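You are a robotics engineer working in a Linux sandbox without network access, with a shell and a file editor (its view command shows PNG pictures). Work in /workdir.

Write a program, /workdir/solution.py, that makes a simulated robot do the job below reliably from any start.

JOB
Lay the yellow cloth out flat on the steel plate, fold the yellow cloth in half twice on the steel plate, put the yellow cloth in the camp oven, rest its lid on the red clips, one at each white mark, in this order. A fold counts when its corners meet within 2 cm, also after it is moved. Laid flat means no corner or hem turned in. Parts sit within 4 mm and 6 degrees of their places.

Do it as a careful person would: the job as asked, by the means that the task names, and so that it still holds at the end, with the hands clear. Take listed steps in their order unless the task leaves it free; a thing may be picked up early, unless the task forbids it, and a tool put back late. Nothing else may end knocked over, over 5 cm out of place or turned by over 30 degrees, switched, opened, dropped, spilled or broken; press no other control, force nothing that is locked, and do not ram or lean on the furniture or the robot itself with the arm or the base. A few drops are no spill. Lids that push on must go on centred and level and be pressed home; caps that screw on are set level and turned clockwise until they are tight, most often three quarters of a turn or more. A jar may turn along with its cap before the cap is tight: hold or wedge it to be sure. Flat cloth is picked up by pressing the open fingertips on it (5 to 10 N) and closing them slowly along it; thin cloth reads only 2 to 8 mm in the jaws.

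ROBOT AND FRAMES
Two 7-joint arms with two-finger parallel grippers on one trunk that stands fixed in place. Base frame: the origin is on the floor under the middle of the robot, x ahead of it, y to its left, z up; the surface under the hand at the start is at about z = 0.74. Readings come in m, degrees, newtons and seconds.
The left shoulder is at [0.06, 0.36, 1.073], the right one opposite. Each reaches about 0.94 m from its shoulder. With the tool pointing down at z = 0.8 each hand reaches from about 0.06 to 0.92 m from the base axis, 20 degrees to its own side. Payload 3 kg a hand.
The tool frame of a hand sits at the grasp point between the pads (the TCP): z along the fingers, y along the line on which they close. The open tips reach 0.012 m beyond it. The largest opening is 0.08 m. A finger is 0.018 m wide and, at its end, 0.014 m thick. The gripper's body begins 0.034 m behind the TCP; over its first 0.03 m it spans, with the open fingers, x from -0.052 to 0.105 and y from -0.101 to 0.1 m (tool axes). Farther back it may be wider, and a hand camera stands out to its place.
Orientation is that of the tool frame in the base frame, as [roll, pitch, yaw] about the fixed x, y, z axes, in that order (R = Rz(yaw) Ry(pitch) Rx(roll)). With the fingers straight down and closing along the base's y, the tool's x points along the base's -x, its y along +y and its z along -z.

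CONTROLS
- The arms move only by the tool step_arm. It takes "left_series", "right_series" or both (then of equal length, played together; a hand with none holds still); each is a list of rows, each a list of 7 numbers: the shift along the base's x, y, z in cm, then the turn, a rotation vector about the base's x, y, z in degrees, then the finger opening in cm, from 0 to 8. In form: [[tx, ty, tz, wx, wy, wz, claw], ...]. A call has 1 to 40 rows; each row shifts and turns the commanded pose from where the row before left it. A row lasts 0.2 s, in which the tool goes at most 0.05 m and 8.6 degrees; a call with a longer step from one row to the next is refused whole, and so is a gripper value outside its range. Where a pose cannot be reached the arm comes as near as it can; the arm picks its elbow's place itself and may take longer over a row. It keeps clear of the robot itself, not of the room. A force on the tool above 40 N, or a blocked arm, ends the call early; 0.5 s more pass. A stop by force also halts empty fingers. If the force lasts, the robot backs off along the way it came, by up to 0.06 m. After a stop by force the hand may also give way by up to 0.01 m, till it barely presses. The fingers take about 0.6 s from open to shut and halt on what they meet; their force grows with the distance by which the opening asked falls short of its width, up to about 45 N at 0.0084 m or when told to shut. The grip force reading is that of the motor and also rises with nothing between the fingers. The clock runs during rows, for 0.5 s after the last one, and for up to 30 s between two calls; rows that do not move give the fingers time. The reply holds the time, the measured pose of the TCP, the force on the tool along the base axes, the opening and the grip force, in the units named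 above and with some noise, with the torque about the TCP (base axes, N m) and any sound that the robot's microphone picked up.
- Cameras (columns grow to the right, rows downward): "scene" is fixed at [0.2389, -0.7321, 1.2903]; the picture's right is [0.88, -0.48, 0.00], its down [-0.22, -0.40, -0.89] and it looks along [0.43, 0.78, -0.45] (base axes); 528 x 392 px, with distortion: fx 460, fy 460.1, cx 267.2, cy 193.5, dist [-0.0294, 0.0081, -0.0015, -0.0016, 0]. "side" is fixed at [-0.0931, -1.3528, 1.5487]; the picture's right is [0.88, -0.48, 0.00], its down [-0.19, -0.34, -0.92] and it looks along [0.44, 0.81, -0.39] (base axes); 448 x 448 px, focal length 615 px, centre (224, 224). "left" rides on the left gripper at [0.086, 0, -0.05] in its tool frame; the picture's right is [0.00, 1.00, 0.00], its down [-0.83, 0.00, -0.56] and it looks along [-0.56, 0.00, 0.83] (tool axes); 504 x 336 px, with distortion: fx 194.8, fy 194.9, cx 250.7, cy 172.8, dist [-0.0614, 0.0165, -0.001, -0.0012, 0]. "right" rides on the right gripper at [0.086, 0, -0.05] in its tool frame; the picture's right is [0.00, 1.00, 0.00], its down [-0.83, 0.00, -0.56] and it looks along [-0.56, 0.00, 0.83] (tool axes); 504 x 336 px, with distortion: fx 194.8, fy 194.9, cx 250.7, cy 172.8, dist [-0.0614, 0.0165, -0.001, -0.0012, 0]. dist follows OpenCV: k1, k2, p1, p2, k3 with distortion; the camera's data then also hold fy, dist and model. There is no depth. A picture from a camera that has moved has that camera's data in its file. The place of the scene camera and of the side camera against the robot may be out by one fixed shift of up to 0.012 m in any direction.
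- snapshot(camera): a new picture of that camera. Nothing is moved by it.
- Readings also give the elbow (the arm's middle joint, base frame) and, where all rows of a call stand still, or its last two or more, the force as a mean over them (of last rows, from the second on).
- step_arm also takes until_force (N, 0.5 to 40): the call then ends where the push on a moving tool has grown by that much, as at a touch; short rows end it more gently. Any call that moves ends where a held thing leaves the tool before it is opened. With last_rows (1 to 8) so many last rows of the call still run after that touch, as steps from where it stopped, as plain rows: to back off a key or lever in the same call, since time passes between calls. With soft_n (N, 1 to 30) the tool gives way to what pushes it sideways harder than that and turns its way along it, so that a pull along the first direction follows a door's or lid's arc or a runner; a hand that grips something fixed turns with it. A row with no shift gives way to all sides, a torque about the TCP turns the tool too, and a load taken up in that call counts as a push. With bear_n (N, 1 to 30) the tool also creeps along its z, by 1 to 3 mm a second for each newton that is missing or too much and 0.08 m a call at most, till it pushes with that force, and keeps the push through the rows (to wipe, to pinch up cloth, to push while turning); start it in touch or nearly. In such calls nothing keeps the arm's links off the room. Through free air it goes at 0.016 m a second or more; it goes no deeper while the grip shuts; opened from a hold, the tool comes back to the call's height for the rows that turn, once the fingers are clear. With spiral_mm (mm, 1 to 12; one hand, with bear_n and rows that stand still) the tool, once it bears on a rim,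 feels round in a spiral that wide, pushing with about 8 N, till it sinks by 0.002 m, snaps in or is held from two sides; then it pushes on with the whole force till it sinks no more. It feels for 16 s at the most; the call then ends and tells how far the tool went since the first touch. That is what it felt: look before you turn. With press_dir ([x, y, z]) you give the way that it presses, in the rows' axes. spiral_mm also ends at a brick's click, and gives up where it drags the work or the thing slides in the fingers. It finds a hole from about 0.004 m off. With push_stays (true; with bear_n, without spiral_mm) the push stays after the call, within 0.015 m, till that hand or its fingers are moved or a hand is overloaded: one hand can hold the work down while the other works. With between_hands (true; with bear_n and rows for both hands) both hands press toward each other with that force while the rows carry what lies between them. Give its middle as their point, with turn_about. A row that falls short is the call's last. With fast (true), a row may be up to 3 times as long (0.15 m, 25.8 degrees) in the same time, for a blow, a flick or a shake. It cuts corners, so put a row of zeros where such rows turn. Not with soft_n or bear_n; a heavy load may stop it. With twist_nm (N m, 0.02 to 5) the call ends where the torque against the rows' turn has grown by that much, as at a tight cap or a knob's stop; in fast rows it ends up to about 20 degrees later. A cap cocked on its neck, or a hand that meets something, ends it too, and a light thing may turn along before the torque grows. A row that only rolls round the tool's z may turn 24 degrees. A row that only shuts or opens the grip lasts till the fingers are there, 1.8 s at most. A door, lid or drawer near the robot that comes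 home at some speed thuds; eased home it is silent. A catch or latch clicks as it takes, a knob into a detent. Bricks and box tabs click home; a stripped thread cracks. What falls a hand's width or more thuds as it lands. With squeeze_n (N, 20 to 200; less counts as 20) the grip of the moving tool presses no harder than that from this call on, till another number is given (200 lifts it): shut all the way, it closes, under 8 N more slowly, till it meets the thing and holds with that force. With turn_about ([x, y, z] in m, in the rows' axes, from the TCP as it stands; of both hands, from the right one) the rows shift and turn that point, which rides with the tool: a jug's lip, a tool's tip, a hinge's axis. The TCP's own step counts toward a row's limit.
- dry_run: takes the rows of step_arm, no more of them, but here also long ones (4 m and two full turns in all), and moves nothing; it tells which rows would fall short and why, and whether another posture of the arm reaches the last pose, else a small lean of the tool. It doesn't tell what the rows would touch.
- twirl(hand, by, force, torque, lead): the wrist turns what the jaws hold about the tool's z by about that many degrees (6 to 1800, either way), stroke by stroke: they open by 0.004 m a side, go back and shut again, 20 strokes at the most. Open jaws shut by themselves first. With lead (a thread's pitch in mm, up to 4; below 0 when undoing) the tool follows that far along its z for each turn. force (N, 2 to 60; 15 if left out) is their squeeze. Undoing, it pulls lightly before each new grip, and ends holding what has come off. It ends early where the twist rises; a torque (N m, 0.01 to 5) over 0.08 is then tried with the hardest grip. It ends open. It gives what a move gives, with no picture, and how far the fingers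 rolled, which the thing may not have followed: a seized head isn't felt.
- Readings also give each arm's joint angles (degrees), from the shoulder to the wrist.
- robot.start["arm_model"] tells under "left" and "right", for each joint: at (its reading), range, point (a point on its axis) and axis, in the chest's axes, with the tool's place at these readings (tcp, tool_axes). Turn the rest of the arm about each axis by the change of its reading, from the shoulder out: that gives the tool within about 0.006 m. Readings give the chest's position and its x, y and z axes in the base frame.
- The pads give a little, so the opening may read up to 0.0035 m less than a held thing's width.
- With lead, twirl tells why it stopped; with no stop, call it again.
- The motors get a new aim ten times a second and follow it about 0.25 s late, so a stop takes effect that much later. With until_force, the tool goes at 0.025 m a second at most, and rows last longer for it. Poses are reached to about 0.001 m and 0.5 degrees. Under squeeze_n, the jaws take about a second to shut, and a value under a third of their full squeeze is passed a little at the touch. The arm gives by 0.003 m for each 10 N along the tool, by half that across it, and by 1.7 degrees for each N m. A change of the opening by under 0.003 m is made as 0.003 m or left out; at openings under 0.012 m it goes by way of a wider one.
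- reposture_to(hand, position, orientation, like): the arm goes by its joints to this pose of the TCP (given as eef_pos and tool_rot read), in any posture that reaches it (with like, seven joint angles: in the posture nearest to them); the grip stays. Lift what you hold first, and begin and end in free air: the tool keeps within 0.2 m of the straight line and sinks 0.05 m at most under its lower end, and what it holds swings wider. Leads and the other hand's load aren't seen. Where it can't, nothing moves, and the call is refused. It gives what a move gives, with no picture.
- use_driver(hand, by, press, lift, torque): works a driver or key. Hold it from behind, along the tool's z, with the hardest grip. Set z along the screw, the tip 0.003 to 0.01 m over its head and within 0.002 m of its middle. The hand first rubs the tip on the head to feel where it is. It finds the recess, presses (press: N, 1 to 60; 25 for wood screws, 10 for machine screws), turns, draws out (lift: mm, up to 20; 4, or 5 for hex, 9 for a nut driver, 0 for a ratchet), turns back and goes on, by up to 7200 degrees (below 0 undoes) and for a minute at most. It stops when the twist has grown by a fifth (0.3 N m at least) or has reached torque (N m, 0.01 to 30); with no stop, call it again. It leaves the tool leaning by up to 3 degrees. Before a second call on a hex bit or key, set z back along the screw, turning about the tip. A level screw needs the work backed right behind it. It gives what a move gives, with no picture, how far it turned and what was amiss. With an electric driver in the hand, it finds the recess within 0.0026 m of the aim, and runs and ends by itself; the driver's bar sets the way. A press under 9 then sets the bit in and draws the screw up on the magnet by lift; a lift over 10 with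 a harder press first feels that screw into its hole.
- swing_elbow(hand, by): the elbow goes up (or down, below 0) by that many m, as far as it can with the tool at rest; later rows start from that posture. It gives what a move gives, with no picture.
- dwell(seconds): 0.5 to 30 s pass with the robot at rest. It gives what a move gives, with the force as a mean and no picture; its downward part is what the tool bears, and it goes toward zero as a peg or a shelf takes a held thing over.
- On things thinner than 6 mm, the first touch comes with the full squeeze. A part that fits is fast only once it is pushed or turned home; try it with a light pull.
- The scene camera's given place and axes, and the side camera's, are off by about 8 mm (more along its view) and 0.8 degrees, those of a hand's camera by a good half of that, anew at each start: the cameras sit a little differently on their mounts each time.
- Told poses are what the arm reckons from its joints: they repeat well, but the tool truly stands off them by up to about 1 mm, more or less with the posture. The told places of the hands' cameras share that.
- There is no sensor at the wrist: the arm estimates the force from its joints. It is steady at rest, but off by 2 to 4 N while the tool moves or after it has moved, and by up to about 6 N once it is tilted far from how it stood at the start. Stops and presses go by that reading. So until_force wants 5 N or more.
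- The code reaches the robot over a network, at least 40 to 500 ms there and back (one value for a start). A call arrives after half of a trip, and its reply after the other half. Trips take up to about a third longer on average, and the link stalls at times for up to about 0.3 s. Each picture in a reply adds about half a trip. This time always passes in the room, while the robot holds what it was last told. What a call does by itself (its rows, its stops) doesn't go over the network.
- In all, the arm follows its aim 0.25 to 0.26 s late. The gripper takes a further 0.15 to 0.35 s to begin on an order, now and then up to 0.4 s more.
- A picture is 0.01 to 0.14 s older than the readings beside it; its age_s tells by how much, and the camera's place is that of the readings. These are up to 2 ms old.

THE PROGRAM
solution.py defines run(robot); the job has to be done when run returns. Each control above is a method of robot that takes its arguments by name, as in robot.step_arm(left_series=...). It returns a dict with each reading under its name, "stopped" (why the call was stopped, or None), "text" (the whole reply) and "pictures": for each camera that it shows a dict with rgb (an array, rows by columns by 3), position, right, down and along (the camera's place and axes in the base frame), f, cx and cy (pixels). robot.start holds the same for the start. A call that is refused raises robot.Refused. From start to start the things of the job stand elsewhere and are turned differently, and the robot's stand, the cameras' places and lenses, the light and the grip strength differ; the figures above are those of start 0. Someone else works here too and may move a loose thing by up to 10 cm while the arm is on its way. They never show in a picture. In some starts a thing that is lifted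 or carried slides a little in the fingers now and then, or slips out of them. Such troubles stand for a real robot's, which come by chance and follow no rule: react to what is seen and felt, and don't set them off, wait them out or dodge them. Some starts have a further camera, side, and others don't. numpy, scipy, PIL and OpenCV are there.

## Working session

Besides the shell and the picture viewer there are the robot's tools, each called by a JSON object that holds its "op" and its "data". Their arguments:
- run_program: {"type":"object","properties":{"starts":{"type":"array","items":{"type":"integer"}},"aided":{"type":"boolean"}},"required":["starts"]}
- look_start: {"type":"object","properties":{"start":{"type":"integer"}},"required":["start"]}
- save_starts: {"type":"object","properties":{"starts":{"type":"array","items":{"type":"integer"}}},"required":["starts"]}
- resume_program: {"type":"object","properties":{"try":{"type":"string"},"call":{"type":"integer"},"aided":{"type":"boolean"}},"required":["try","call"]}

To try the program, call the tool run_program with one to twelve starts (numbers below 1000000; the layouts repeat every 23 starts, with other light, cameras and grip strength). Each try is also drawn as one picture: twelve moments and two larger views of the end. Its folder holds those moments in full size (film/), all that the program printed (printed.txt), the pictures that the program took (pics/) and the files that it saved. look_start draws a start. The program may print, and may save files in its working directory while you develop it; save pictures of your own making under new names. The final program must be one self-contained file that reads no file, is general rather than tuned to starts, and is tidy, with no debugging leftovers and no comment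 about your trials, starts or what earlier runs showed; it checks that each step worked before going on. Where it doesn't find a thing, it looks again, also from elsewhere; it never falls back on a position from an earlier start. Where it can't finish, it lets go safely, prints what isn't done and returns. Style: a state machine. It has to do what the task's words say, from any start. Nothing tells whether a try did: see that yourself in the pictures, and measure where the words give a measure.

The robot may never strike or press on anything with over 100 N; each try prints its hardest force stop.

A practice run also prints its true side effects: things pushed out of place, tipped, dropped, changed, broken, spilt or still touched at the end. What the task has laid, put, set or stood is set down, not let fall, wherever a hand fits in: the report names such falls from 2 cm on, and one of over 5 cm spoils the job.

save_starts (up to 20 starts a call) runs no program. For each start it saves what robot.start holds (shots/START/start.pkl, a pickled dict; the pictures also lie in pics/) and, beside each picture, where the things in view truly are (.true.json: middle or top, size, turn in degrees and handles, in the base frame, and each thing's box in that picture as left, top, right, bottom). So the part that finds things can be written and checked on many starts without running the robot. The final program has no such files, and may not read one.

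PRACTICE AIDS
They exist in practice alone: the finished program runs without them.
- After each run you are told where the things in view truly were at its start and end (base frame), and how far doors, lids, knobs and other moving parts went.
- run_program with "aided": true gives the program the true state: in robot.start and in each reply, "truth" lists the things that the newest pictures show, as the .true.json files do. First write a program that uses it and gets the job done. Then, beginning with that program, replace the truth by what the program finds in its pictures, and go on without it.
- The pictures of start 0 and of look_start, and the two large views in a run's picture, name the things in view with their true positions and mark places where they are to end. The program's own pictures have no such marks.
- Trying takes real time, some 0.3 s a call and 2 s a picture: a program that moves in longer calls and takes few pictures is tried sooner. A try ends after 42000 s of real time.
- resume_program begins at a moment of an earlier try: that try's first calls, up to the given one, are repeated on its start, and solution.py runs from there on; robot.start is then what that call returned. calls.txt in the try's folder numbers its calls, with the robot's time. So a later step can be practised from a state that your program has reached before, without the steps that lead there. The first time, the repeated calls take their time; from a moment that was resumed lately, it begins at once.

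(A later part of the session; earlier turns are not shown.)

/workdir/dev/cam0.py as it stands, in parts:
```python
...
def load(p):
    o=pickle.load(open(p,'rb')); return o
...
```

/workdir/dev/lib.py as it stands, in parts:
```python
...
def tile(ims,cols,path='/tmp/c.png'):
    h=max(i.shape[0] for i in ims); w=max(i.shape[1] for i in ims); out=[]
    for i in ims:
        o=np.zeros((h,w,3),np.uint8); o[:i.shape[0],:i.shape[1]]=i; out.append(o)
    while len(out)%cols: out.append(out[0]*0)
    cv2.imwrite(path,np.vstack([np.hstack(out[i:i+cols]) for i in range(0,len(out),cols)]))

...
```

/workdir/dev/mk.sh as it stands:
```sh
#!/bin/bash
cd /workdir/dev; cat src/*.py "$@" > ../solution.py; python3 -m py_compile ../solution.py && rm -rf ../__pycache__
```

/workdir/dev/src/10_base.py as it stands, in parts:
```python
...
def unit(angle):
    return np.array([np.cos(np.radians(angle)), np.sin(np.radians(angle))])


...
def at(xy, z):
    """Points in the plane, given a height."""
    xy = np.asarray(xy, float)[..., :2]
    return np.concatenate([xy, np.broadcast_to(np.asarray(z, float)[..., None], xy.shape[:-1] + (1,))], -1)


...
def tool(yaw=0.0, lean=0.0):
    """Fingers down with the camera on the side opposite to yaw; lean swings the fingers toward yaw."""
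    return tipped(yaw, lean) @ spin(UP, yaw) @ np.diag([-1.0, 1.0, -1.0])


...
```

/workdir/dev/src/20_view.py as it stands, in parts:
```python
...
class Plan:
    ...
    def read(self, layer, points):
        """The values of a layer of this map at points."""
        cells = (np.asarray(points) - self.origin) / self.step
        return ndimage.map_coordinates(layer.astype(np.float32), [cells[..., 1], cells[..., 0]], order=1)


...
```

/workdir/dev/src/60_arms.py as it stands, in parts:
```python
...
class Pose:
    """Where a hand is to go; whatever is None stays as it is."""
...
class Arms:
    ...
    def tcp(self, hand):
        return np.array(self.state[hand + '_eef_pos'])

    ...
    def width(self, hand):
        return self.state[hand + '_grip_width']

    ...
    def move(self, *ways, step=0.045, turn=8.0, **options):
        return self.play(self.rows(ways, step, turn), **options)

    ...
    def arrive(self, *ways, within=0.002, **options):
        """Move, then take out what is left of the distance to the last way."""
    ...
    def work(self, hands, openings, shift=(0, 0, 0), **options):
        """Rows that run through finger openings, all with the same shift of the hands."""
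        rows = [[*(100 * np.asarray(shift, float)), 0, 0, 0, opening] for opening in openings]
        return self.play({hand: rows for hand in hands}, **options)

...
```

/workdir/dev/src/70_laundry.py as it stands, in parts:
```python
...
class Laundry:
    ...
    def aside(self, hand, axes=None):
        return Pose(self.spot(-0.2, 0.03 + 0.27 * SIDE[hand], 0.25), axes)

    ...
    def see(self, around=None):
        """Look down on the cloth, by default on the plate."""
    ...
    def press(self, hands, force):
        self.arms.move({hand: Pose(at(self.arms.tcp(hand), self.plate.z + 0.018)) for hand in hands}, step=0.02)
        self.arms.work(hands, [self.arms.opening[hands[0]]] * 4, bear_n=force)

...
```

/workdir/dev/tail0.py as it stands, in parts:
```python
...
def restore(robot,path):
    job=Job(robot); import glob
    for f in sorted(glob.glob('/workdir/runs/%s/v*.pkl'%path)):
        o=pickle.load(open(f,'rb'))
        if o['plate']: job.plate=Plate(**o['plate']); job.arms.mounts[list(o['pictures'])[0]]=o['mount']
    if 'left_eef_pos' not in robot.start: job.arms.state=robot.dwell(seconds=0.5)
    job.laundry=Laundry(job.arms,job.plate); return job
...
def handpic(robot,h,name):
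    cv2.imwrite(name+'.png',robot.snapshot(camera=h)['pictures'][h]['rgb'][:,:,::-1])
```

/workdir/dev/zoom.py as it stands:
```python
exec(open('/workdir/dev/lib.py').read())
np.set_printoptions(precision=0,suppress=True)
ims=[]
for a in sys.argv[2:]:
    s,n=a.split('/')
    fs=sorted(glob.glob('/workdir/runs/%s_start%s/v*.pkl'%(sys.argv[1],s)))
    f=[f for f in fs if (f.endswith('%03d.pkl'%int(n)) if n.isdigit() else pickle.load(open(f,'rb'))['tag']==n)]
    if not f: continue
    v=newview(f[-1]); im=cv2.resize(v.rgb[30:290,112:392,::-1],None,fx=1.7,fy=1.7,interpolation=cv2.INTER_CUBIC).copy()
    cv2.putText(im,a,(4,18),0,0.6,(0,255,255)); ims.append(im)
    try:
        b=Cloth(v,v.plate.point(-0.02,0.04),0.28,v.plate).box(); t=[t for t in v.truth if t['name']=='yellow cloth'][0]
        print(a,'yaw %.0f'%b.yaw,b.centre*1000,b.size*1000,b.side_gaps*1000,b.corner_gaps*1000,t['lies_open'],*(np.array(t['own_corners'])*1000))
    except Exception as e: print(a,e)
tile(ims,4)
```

View /tmp/c.png

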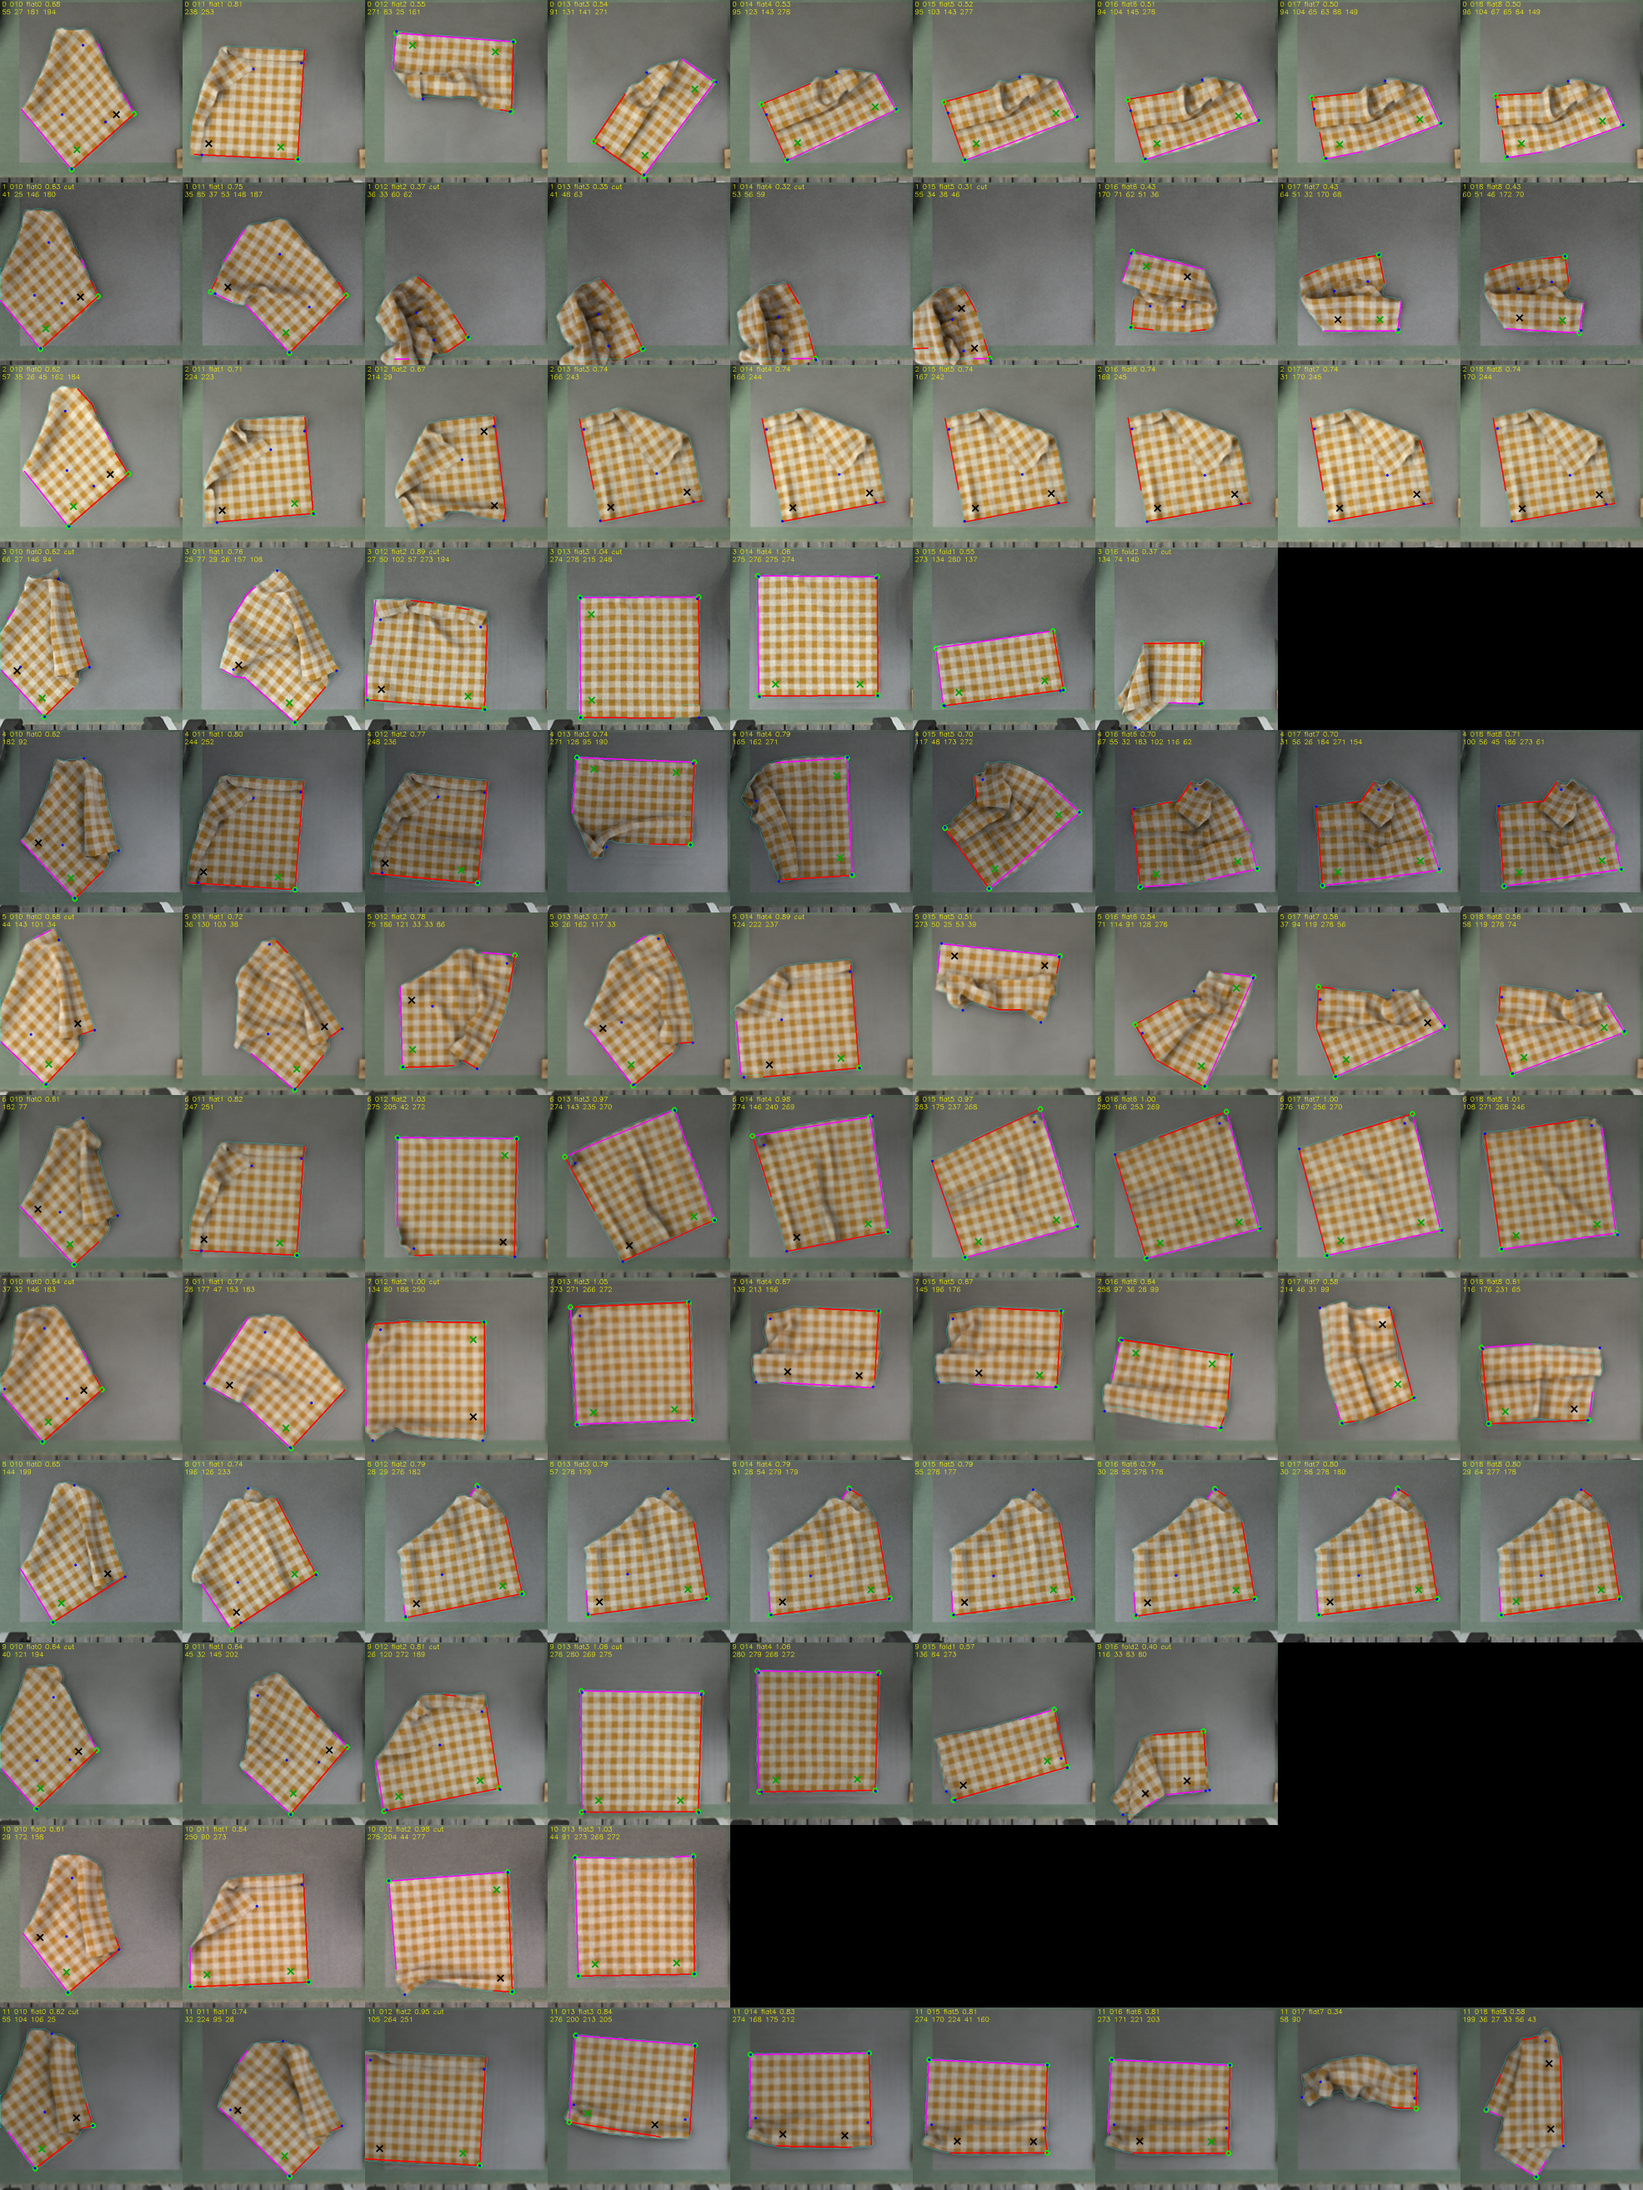

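```bash
cd /workdir/dev; grep -c 'would meet' ../runs/031_start*/log.txt ../runs/030_start*/log.txt | tr '\n' ' '; echo; head -3 ../runs/032_start6/calls.txt | cut -c1-250; grep -n ' 16[0-9]\.\| 17[0-3]\.' ../runs/032_start6/calls.txt | cut -c1-150; python3 - <<'E'
import pickle,glob,numpy as np
for d in ['031_start3','031_start5','032_start6','032_start5','032_start3','032_start0']:
    for f in sorted(glob.glob('/workdir/runs/%s/v*.pkl'%d))[9:13]:
        s=pickle.load(open(f,'rb'))['state']
        print(d,f[-7:-4],np.round(s['left_elbow'],2),np.round(s['left_joint angles']).astype(int),np.round(s['right_elbow'],2),np.round(s['right_joint angles']).astype(int))
E
```

```text
../runs/031_start0/log.txt:0 ../runs/031_start1/log.txt:1 ../runs/031_start10/log.txt:0 ../runs/031_start11/log.txt:1 ../runs/031_start2/log.txt:0 ../runs/031_start3/log.txt:0 ../runs/031_start4/log.txt:0 ../runs/031_start5/log.txt:0 ../runs/031_start6/log.txt:1 ../runs/031_start7/log.txt:0 ../runs/031_start8/log.txt:1 ../runs/031_start9/log.txt:1 ../runs/030_start3/log.txt:7 
1 1.2 s step_arm
2 2.7 s step_arm
3 3.1 s snapshot
75:75 160.0 s step_arm
76:76 161.9 s step_arm
77:77 164.4 s step_arm
78:78 165.7 s step_arm
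79:79 167.0 s step_arm
80:80 168.9 s step_arm
81:81 172.8 s step_arm
031_start3 010 [0.11 0.19 1.35] [ 101   25  -75  132   26   13 -169] [ 0.17 -0.33  1.38] [  3   6  19 125  -2  50  24]
031_start3 011 [0.16 0.32 1.38] [  22    5    0  130  -45   17 -117] [ 0.17 -0.42  1.38] [-72  17  89 145 -23   6 -60]
031_start3 012 [0.17 0.32 1.38] [  11    6   11  130  -47   18 -117] [ 0.16 -0.4   1.38] [-73  13  93 146  -4   6 -75]
031_start3 013 [0.17 0.33 1.38] [   0    6   22  130  -49   18 -114] [ 0.16 -0.4   1.38] [-73  13  93 146  -4   6 -75]
031_start5 010 [0.11 0.19 1.35] [ 101   25  -76  132   28   13 -171] [ 0.16 -0.33  1.38] [  6   5  16 125  -2  50  23]
031_start5 011 [0.11 0.21 1.36] [ 100   22  -75  133   18   12 -164] [ 0.16 -0.33  1.38] [  6   5  16 125  -2  50  23]
031_start5 012 [0.15 0.29 1.38] [  76    8  -54  132  -30   14 -128] [ 0.12 -0.32  1.39] [-30  -3  55 144  24  11 -91]
031_start5 013 [0.17 0.33 1.38] [   1    5   20  130  -48   19 -115] [ 0.16 -0.34  1.38] [-20   4  40 128  14  45 -81]
032_start6 010 [0.15 0.3  1.38] [-118   -6  140  132  -36   15 -123] [ 0.16 -0.33  1.38] [  4   5  18 125  -2  50  24]
032_start6 011 [0.09 0.16 1.33] [ -75  -33  101  130   46   18 -184] [ 0.13 -0.32  1.39] [-30  -2  54 145  19   7 -79]
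032_start6 012 [0.15 0.28 1.38] [-101   -9  122  132  -27   13 -130] [ 0.16 -0.32  1.38] [ 42   4 -22 127  15  46 100]
032_start6 013 [0.14 0.27 1.38] [ -94  -11  116  133  -21   12 -134] [ 0.15 -0.32  1.38] [ 42   4 -22 128  15  46 100]
032_start5 010 [0.15 0.3  1.38] [-115   -7  136  132  -35   14 -124] [ 0.16 -0.33  1.38] [  7   5  16 125  -2  50  23]
032_start5 011 [0.15 0.3  1.38] [-116   -6  137  132  -35   15 -125] [ 0.16 -0.33  1.38] [  7   5  16 125  -2  50  23]
032_start5 012 [0.15 0.28 1.38] [-100   -9  122  132  -27   14 -130] [ 0.16 -0.33  1.38] [  7   5  16 125  -2  50  23]
032_start5 013 [0.14 0.27 1.38] [ -95  -10  117  132  -22   12 -134] [ 0.16 -0.33  1.38] [  7   5  16 125  -2  50  23]
032_start3 010 [0.15 0.29 1.38] [-114   -7  135  132  -36   14 -124] [ 0.16 -0.33  1.38] [  3   5  19 125  -2  49  24]
032_start3 011 [0.15 0.29 1.38] [-112   -8  133  132  -34   14 -124] [ 0.17 -0.33  1.38] [  3   5  19 126  -2  49  24]
032_start3 012 [0.18 0.35 1.38] [ -22    8   44  129  -55   21 -111] [ 0.13 -0.33  1.39] [ -1  -1  23 144  -8  10 -55]
032_start3 013 [0.18 0.35 1.38] [ -23    8   45  129  -56   21 -110] [ 0.15 -0.31  1.38] [ 46   5 -27 128  16  46  99]
032_start0 010 [0.15 0.3  1.38] [-113   -7  134  132  -34   15 -125] [ 0.16 -0.33  1.38] [  2   5  20 125  -2  50  24]
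032_start0 011 [0.09 0.16 1.33] [ -75  -33  101  130   46   18 -183] [ 0.12 -0.32  1.39] [-34  -2  59 144  26   8 -85]
032_start0 012 [0.1  0.19 1.35] [ -77  -27  103  132   31   14 -174] [ 0.13 -0.33  1.39] [ 42  -1 -20 141  13  17  98]
032_start0 013 [0.09 0.16 1.33] [ -75  -33  101  130   46   18 -184] [ 0.13 -0.33  1.39] [ 42  -2 -20 141  13  18  99]
```

```bash
cd /workdir/dev; awk '/fold1/{f=1} f' ../runs/032_start3/log.txt | cut -c1-170 | head -48; cat lib.py | head -60
```

```text
look 15 fold1 left 319.7 (626 -32 742)(625 -25 741)(591 244 741)(590 242 744) 0.51 0.753
Box(centre=array([0.6746369, 0.115126 ]), yaw=np.float64(7.588155196337346), size=array([0.13733156, 0.27802433]), side_gaps=array([0.00448654, 0.00205059, 0.00237947, 0.
  321.5 l(619 125 1012) y-179 w79.8 F(-0 -1 1) r(579 -150 986) y-81 w30.2 F(-2 2 1)  
  326.5 l(644 276 980) y-135 w34.5 F(0 -1 -1) r(645 -64 979) y45 w33.3 F(-0 0 1)  
  327.8 l(645 276 957) y-135 w34.5 F(1 -0 1) r(644 -66 958) y45 w33.3 F(-2 1 -0)  
  331.1 l(717 121 847) y-173 w34.5 F(1 -0 0) r(633 109 847) y7 w33.3 F(0 1 0)  
  332.6 l(717 121 782) y-172 w34.5 F(0 0 0) r(631 109 781) y8 w33.3 F(0 -0 0)  
  333.9 l(717 121 756) y-172 w34.5 F(0 -1 2) r(632 110 757) y8 w33.3 F(-2 0 5)  
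  335.7 l(717 121 755) y-172 w34.5 F(1 1 9) r(632 110 757) y8 w33.3 F(-2 -1 7) {'bear_n': 7} 
  343.3 l(716 120 755) y-172 w2.3 F(0 -0 7) r(633 110 757) y8 w2.3 F(-3 -0 7) {'bear_n': 7} 
  344.6 l(716 120 755) y-172 w2.3 F(-0 -0 9) r(632 110 757) y8 w2.3 F(0 1 5) {'bear_n': 7} 
  347.4 l(712 134 878) y-155 w2.3 F(1 -1 -2) r(636 97 878) y25 w2.3 F(-2 0 -0)  
  353.0 l(495 192 797) y-93 w2.3 F(1 -1 0) r(489 106 797) y87 w2.3 F(-1 2 -1)  
  356.5 l(719 180 764) y-94 w2.3 F(0 -2 1) r(714 94 764) y88 w2.3 F(-0 1 1)  
  363.4 l(718 181 764) y-94 w30.2 F(1 -2 -0) r(714 94 763) y88 w30.2 F(-1 1 -1)  
  365.4 l(762 178 765) y-96 w30.2 F(0 -1 1) r(757 92 765) y89 w30.2 F(-0 1 2)  
  366.6 l(762 178 837) y-96 w30.2 F(1 -1 1) r(757 92 836) y89 w30.2 F(-1 2 0)  
  369.9 l(762 178 877) y-96 w30.2 F(0 -1 1) r(566 -153 988) y89 w30.2 F(-2 1 -1)  
  371.6 l(738 184 980) y-96 w30.2 F(1 -2 1)  
  375.4 l(619 124 1012) y-179 w79.5 F(0 -2 1)  
  376.6 l(620 125 1012) y-179 w79.5 F(0 -4 -0)  
  377.9 l(620 125 1012) y-179 w79.5 F(0 -4 -0)  
look 16 fold2 left 377.9 (596 69 742)(540 223 741)(535 214 742)(594 75 744) 0.35 0.776
Box(centre=array([0.65201998, 0.15836124]), yaw=np.float64(-0.1687953518941343), size=array([0.1682649, 0.1759104]), side_gaps=array([0.06361342, 0.03821113, 0.02964701, 
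  380.9 l(565 386 987) y-179 w79.5 F(0 -2 2)  
  382.8 r(578 -149 988) y89 w30.2 F(-1 1 -1)  
  386.5 r(610 71 979) y-0 w39.4 F(-0 -2 -0)  
  388.4 r(722 158 876) y-0 w39.4 F(1 0 -1)  
  390.2 r(723 159 783) y0 w39.4 F(1 -0 -1)  
  391.5 r(723 159 757) y0 w39.4 F(-0 -0 4)  
  393.2 r(723 159 757) y0 w39.4 F(-2 -2 7) {'bear_n': 7} 
  401.1 r(725 160 757) y-0 w2.3 F(-1 3 7) {'bear_n': 7} 
  402.4 r(725 160 757) y-0 w2.3 F(-1 3 7) {'bear_n': 7} 
  404.9 r(683 158 894) y-0 w2.3 F(0 0 -2)  
  409.8 r(884 -174 931) y13 w2.3 F(-1 1 -1)  
  411.3 r(883 -174 931) y13 w2.3 F(-1 1 -1)  
  416.1 r(747 -204 806) y12 w2.3 F(-0 1 0)  
  418.3 r(747 -204 806) y13 w40.3 F(0 0 -0)  
  420.7 r(747 -204 949) y13 w40.3 F(-0 1 -0)  
  426.8 r(705 -189 989) y179 w80.0 F(-0 -0 1)  
look 17 oven right 426.8 (879 -193 767)(765 -133 769)(748 -161 767)(768 -230 767) 0.22 0.809
import glob, pickle, json, sys
exec(''.join(open(f).read() for f in sorted(glob.glob('/workdir/dev/src/*.py'))))
def oldview(path, mount=np.zeros(6)):
    o=pickle.load(open(path,'rb')); h,c=list(o['pictures'].items())[0]; s=o['state']
    v=View(c,np.array(s[h+'_eef_pos']),Rotation.from_euler('xyz',s[h+'_tool_rot'],degrees=True).as_matrix(),s[h+'_grip_width'],mount)
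    v.rgb=c['rgb']; v.truth=o.get('truth',[]); v.hand=h; v.tcp=np.array(s[h+'_eef_pos']); v.R=Rotation.from_euler('xyz',s[h+'_tool_rot'],degrees=True).as_matrix(); return v
def rgbplan(v,plan):
    px=v.project(at(plan.xy,plan.z)).astype('f4'); return cv2.remap(v.rgb[:,:,::-1],px,None,cv2.INTER_CUBIC)
def tile(ims,cols,path='/tmp/c.png'):
    h=max(i.shape[0] for i in ims); w=max(i.shape[1] for i in ims); out=[]
    for i in ims:
        o=np.zeros((h,w,3),np.uint8); o[:i.shape[0],:i.shape[1]]=i; out.append(o)
    while len(out)%cols: out.append(out[0]*0)
    cv2.imwrite(path,np.vstack([np.hstack(out[i:i+cols]) for i in range(0,len(out),cols)]))

def draw_cloth(v,c,label=''):
    im=rgbplan(v,c.plan).copy(); P=lambda p:tuple(np.round((np.asarray(p)[:2]-c.plan.origin)/c.plan.step).astype(int).tolist())
    for p in c.outline[::2]: im[P(p)[1],P(p)[0]]=(255,255,0)
    H=c.hems(1 if 'heap' in label else 2)
    for h in H:
        cv2.line(im,P(h.start),P(h.end),(0,0,255) if h.shade>0 else (255,0,255),2)
        if h.leg_at_start: cv2.circle(im,P(h.start),5,(0,255,0),2)
    for t in getattr(v,'truth',[]):
        if t['name']=='yellow cloth':
            for p in t['own_corners']: cv2.circle(im,P(p),3,(255,0,0),-1)
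    im=np.ascontiguousarray(im.transpose(1,0,2)[::-1,::-1])
    cv2.putText(im,'%s %.2f %s'%(label,c.area/CLOTH**2,'' if c.whole else 'cut'),(4,14),0,0.5,(0,255,255))
    cv2.putText(im,' '.join('%.0f'%(h.span*1000) for h in H),(4,32),0,0.5,(0,255,255))
    return im

def newview(path):
    o=pickle.load(open(path,'rb')); v=oldview(path,o['mount']); v.tag=o['tag']; v.plate=Plate(**o['plate']) if o['plate'] else None; return v
_dc=draw_cloth
def draw_cloth(v,c,label=''):
    im=_dc(v,c,label); n=im.shape[0]-1
    g=max(c.hem_grips(),key=lambda g:g.worth-0.0004*abs(wrap(g.yaw)),default=None)
    if g and 'heap' not in label:
        for p,o in zip(g.points,g.corners):
            q=(p-c.plan.origin)/c.plan.step; cv2.drawMarker(im,(int(n-q[1]),int(n-q[0])),(0,160,0) if o else (0,0,0),cv2.MARKER_TILTED_CROSS,12,3)
    return im
```

```bash
cd /workdir/dev; python3 zoom.py 032 3/fold1 3/fold2 9/fold1 9/fold2; grep -n ' 3[2-6][0-9]\.' ../runs/032_start3/calls.txt | tr '\n' ';'
```

```text
3/fold1 yaw 8 [675. 115.] [137. 278.] [4. 2. 2. 2.] [0. 0. 0. 1.] 0.51 [626. -32. 742.] [625. -25. 741.] [591. 244. 741.] [590. 242. 744.]
3/fold2 yaw -0 [652. 158.] [168. 176.] [64. 38. 30. 87.] [40.  1. 25.  0.] 0.35 [596.  69. 742.] [540. 223. 741.] [535. 214. 742.] [594.  75. 744.]
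9/fold1 yaw 14 [695. 112.] [142. 281.] [6. 6. 8. 4.] [0. 6. 6. 0.] 0.52 [666. -41. 741.] [688. -27. 741.] [612. 238. 741.] [592. 218. 755.]
9/fold2 yaw 10 [670. 157.] [144. 197.] [66. 46. 27.  5.] [47.  0.  5.  4.] 0.36 [615.  52. 741.] [558. 252. 741.] [542. 237. 748.] [613.  61. 753.]
140:140 320.2 s snapshot;141:141 321.5 s step_arm;142:142 326.5 s step_arm;143:143 327.8 s step_arm;144:144 331.1 s step_arm;145:145 332.6 s step_arm;146:146 333.9 s step_arm;147:147 335.7 s step_arm;148:148 343.3 s step_arm;149:149 344.6 s step_arm;150:150 347.4 s step_arm;151:151 353.0 s step_arm;152:152 356.5 s step_arm;153:153 363.4 s step_arm;154:154 365.4 s step_arm;155:155 366.6 s step_arm;156:156 369.9 s step_arm;
```

View /tmp/c.png

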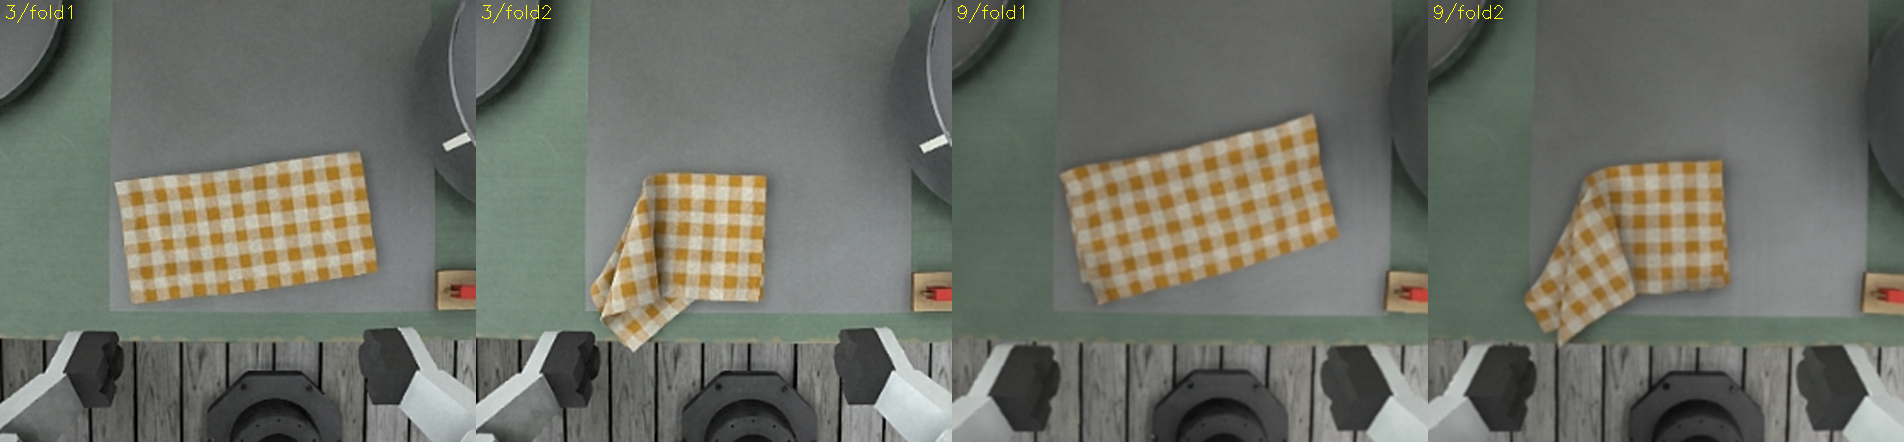

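```bash
cd /workdir/dev; cat > exp19.py <<'E'
def run(robot):
    job=restore(robot,'032_start3'); arms=job.arms; L=job.laundry; pl=job.plate
    arms.opening={'left':8,'right':3}
    c=np.array([0.675,0.115]); yaw=7.6; a=unit(yaw); b=unit(yaw+90)
    arms.move({'right':L.aside('right')})
    arms.move({'left':Pose(at(c,0.95),tool(-90),4)})
    out=[]
    def test(name,p,ty,op,F,step=0.5,drift=(0,0),lean=0):
        arms.move({'left':Pose(at(arms.tcp('left'),0.80))},{'left':Pose(at(p,0.80),tool(ty,lean),op)})
        arms.arrive({'left':Pose(at(p,0.775),tool(ty,lean),op)})
        L.press(('left',),F)
        ops=np.arange(op-step,-0.01,-step); d=at(np.asarray(drift)*step/200,0)
        arms.work(('left',),ops,d,bear_n=F); arms.work(('left',),[0]*2,bear_n=F)
        w=arms.width('left'); z=arms.tcp('left')[2]
        arms.move({'left':Pose(arms.tcp('left')+[0,0,0.012])}); w2=arms.width('left')
        handpic(robot,'left',name)
        L.press(('left',),4)
        arms.work(('left',),np.arange(1,op+0.6,0.5),-at(np.asarray(drift)*0.0025,0),bear_n=4)
        out.append('%s %.1f/%.1f z%.0f'%(name,w*1000,w2*1000,z*1000))
    test('o35f15',c+0.09*b,yaw,3.5,15)
    test('o35f28',c-0.09*b,yaw,3.5,28)
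    test('o8f7',c+0.05*b,yaw,8,7)
    test('o8f20',c-0.05*b,yaw,8,20)
    test('o4slow',c,yaw,4,8,0.3)
    test('edgeend',c-0.125*b,yaw,5,7,0.5,b)
    test('edgeend2',c+0.125*b,yaw,5,7,0.5,b)
    test('edgecrease',c+0.055*a,yaw-90,5,7,0.5,-a)
    test('edgeopen',c-0.055*a,yaw-90,5,7,0.5,a)
    print(*out,sep='; ')
    TAG[0]='end'; L.see()
E
./mk.sh tail0.py exp19.py
```

```text
(no output)
```

{"op": "resume_program", "data": {"try": "032_start3", "call": 140, "aided": true}}

```text
start 3: the program crashed; ended at 338 s after 7 calls; force stops 0; side effects: ov cloth is still touched; picture: runs/033_start3/film.png
truly, at the start (base frame, m): yellow cloth middle [0.676, 0.537, 0.759], its own corners [[0.671, 0.546, 0.741], [0.682, 0.451, 0.746], [0.697, 0.456, 0.763], [0.602, 0.611, 0.741]], 29% lying open; steel plate top [0.765, 0.085, 0.74], turned -90.0 degrees; oven top [0.815, -0.189, 0.766], turned -96.0 degrees; camp oven middle [0.815, -0.189, 0.786], turned -96.0 degrees; rim clip middle [0.605, -0.122, 0.76], turned -89.0 degrees; rim clip middle [0.606, -0.176, 0.76], turned -89.0 degrees; rim clip middle [0.607, -0.23, 0.76], turned -89.0 degrees; rim clip middle [0.608, -0.284, 0.76], turned -89.0 degrees; rim clip middle [0.609, -0.338, 0.76], turned -89.0 degrees; camp oven lid middle [0.929, 0.452, 0.766], turned -105.0 degrees; clip board middle [0.607, -0.23, 0.752], turned -89.0 degrees
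truly, at the end (base frame, m): yellow cloth middle [0.672, 0.121, 0.743], its own corners [[0.623, -0.021, 0.742], [0.624, -0.017, 0.741], [0.597, 0.246, 0.741], [0.595, 0.233, 0.743]], 48% lying open; steel plate top [0.765, 0.085, 0.74], turned -90.0 degrees; oven top [0.815, -0.189, 0.766], turned -96.0 degrees; camp oven middle [0.815, -0.189, 0.786], turned -96.0 degrees; rim clip middle [0.605, -0.122, 0.76], turned -89.0 degrees; rim clip middle [0.606, -0.176, 0.76], turned -89.0 degrees; rim clip middle [0.607, -0.23, 0.76], turned -89.0 degrees; rim clip middle [0.608, -0.284, 0.76], turned -89.0 degrees; rim clip middle [0.609, -0.338, 0.76], turned -89.0 degrees; camp oven lid middle [0.929, 0.452, 0.766], turned -105.0 degrees; clip board middle [0.607, -0.23, 0.752], turned -89.0 degrees
Traceback (most recent call last):
  File "solution.py", line 903, in run
    test('o35f15',c+0.09*b,yaw,3.5,15)
    ~~~~^^^^^^^^^^^^^^^^^^^^^^^^^^^^^^
  File "solution.py", line 896, in test
    arms.work(('left',),ops,d,bear_n=F); arms.work(('left',),[0]*2,bear_n=F)
    ~~~~~~~~~^^^^^^^^^^^^^^^^^^^^^^^^^^
  File "solution.py", line 624, in work
    return self.play({hand: rows for hand in hands}, **options)
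           ~~~~~~~~~^^^^^^^^^^^^^^^^^^^^^^^^^^^^^^^^^^^^^^^^^^^
  File "solution.py", line 865, in _p
    try: return _play(self,series,**o)
                ~~~~~^^^^^^^^^^^^^^^^^
  File "solution.py", line 586, in play
    raise Trouble('a move was stopped: ' + stopped)
<run_path>.Trouble: a move was stopped: stopped in row 4 (left hand): the held thing left the tool; the commanded pose is now the measured one
```

```bash
cd /workdir/dev; cat ../runs/033_start3/log.txt | cut -c1-200 | tail -5; python3 - <<'E'
s=open('exp19.py').read()
s=s.replace("        arms.work(('left',),ops,d,bear_n=F); arms.work(('left',),[0]*2,bear_n=F)\n","""        try: arms.work(('left',),ops,d,bear_n=F)
        except Trouble:
            name+='!%.0f'%(arms.width('left')*1000); arms.work(('left',),np.arange(arms.width('left')*100-0.3,-0.01,-step),d,bear_n=F)
        arms.work(('left',),[0]*2,bear_n=F)
""").replace("    def test(name,p,ty,op,F,step=0.5,drift=(0,0),lean=0):","""    def test(*a):
        try: test1(*a)
        except Trouble: out.append(a[0]+' TR'); arms.work(('left',),[2,4,5])
    def test1(name,p,ty,op,F,step=0.5,drift=(0,0),lean=0):""")
open('exp19.py','w').write(s)
E
./mk.sh tail0.py exp19.py
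```

```text
  330.1 l(664 203 800) y8 w37.1 F(1 -2 -0)  
  331.4 l(663 205 775) y7 w37.1 F(1 -0 0)  
  333.4 l(663 205 755) y7 w33.9 F(0 -0 1)  
  335.1 l(664 205 753) y7 w33.9 F(-3 0 16) {'bear_n': 15} 
  337.7 l(665 205 754) y8 w12.8 F(-0 -1 1) {'bear_n': 15} stopped in row 4 (left hand): the held thing left the tool; the commanded pose is now the measured one
```

{"op": "resume_program", "data": {"try": "032_start3", "call": 140, "aided": true}}

```text
start 3: the program crashed; ended at 399 s after 35 calls; force stops 0; side effects: ov cloth is still touched; picture: runs/034_start3/film.png
truly, at the start (base frame, m): yellow cloth middle [0.676, 0.537, 0.759], its own corners [[0.671, 0.546, 0.741], [0.682, 0.451, 0.746], [0.697, 0.456, 0.763], [0.602, 0.611, 0.741]], 29% lying open; steel plate top [0.765, 0.085, 0.74], turned -90.0 degrees; oven top [0.815, -0.189, 0.766], turned -96.0 degrees; camp oven middle [0.815, -0.189, 0.786], turned -96.0 degrees; rim clip middle [0.605, -0.122, 0.76], turned -89.0 degrees; rim clip middle [0.606, -0.176, 0.76], turned -89.0 degrees; rim clip middle [0.607, -0.23, 0.76], turned -89.0 degrees; rim clip middle [0.608, -0.284, 0.76], turned -89.0 degrees; rim clip middle [0.609, -0.338, 0.76], turned -89.0 degrees; camp oven lid middle [0.929, 0.452, 0.766], turned -105.0 degrees; clip board middle [0.607, -0.23, 0.752], turned -89.0 degrees
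truly, at the end (base frame, m): yellow cloth middle [0.671, 0.134, 0.746], its own corners [[0.615, 0.019, 0.742], [0.621, 0.013, 0.741], [0.598, 0.224, 0.741], [0.606, 0.215, 0.745]], 37% lying open; steel plate top [0.765, 0.085, 0.74], turned -90.0 degrees; oven top [0.815, -0.189, 0.766], turned -96.0 degrees; camp oven middle [0.815, -0.189, 0.786], turned -96.0 degrees; rim clip middle [0.605, -0.122, 0.76], turned -89.0 degrees; rim clip middle [0.606, -0.176, 0.76], turned -89.0 degrees; rim clip middle [0.607, -0.23, 0.76], turned -89.0 degrees; rim clip middle [0.608, -0.284, 0.76], turned -89.0 degrees; rim clip middle [0.609, -0.338, 0.76], turned -89.0 degrees; camp oven lid middle [0.929, 0.452, 0.766], turned -105.0 degrees; clip board middle [0.607, -0.23, 0.752], turned -89.0 degrees
Traceback (most recent call last):
  File "solution.py", line 911, in run
    test('o8f7',c+0.05*b,yaw,8,7)
    ~~~~^^^^^^^^^^^^^^^^^^^^^^^^^
  File "solution.py", line 892, in test
    try: test1(*a)
         ~~~~~^^^^
  File "solution.py", line 907, in test1
    arms.work(('left',),np.arange(1,op+0.6,0.5),-at(np.asarray(drift)*0.0025,0),bear_n=4)
    ~~~~~~~~~^^^^^^^^^^^^^^^^^^^^^^^^^^^^^^^^^^^^^^^^^^^^^^^^^^^^^^^^^^^^^^^^^^^^^^^^^^^^
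  File "solution.py", line 624, in work
    return self.play({hand: rows for hand in hands}, **options)
           ~~~~~~~~~^^^^^^^^^^^^^^^^^^^^^^^^^^^^^^^^^^^^^^^^^^^
  File "solution.py", line 865, in _p
    try: return _play(self,series,**o)
                ~~~~~^^^^^^^^^^^^^^^^^
  File "solution.py", line 580, in play
    self.state = self.robot.step_arm(**{hand + '_series': rows for hand, rows in part.items()}, **options)
                 ~~~~~~~~~~~~~~~~~~~^^^^^^^^^^^^^^^^^^^^^^^^^^^^^^^^^^^^^^^^^^^^^^^^^^^^^^^^^^^^^^^^^^^^^^
Refused: 8.5 is not a number from 0 to 8
```

```bash
cd /workdir/dev; cat ../runs/034_start3/log.txt | cut -c1-130 | tail -n +5; python3 - <<'E'
exec(open('lib.py').read())
ims=[cv2.resize(cv2.imread(f)[100:330,130:380],None,fx=2,fy=2) for f in sorted(glob.glob('/workdir/runs/034_start3/o*.png'))]
tile(ims,3)
E
```

```text
  331.4 l(662 204 775) y7 w37.1 F(1 -1 1)  
  333.2 l(662 204 754) y7 w33.9 F(0 -0 1)  
  335.0 l(664 204 753) y7 w33.9 F(-0 -1 14) {'bear_n': 15} 
  342.9 l(665 204 753) y8 w3.2 F(-0 1 16) {'bear_n': 15} 
  344.2 l(665 204 753) y8 w3.2 F(0 1 14) {'bear_n': 15} 
  345.9 l(663 204 758) y8 w2.0 F(1 -1 0)  
  347.6 l(663 204 754) y8 w2.0 F(1 -1 1)  
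  349.3 l(663 204 754) y8 w2.0 F(-0 -1 4) {'bear_n': 4} 
  352.3 l(663 204 754) y8 w39.4 F(0 -3 5) {'bear_n': 4} 
  354.4 l(687 26 798) y8 w36.8 F(-0 -1 -0)  
  355.7 l(686 26 774) y8 w36.8 F(0 -2 -0)  
  357.7 l(686 26 755) y8 w33.6 F(-0 -2 1)  
  359.4 l(689 24 753) y8 w33.6 F(-5 2 26) {'bear_n': 28} 
  367.2 l(691 23 753) y7 w3.8 F(-2 -0 28) {'bear_n': 28} 
  368.5 l(691 23 753) y7 w3.8 F(-1 -0 28) {'bear_n': 28} 
  369.6 l(688 25 754) y7 w3.5 F(1 -2 10)  
  371.4 l(688 25 754) y7 w3.5 F(2 -1 8)  
  373.1 l(687 25 754) y7 w3.5 F(1 -1 4) {'bear_n': 4} 
  375.7 l(686 26 754) y8 w40.0 F(-0 -2 3) {'bear_n': 4} 
  377.8 l(668 164 798) y7 w80.0 F(-0 -1 0)  
  379.2 l(668 166 775) y8 w80.0 F(0 -2 1)  
  380.5 l(668 165 755) y8 w80.0 F(-1 -2 1)  
  382.2 l(669 164 753) y8 w80.0 F(-1 -0 8) {'bear_n': 7} 
  392.7 l(670 164 754) y8 w3.5 F(1 -3 7) {'bear_n': 7} 
  394.1 l(670 164 754) y8 w3.5 F(1 -3 7) {'bear_n': 7} 
  395.2 l(668 165 761) y8 w3.5 F(1 -1 -0)  
  396.9 l(669 165 755) y8 w3.5 F(1 -0 1)  
  398.6 l(669 165 754) y8 w3.5 F(1 0 4) {'bear_n': 4} 
  398.6 l(669 165 754) y8 w3.5 F(1 0 4) {'bear_n': 4} 
```

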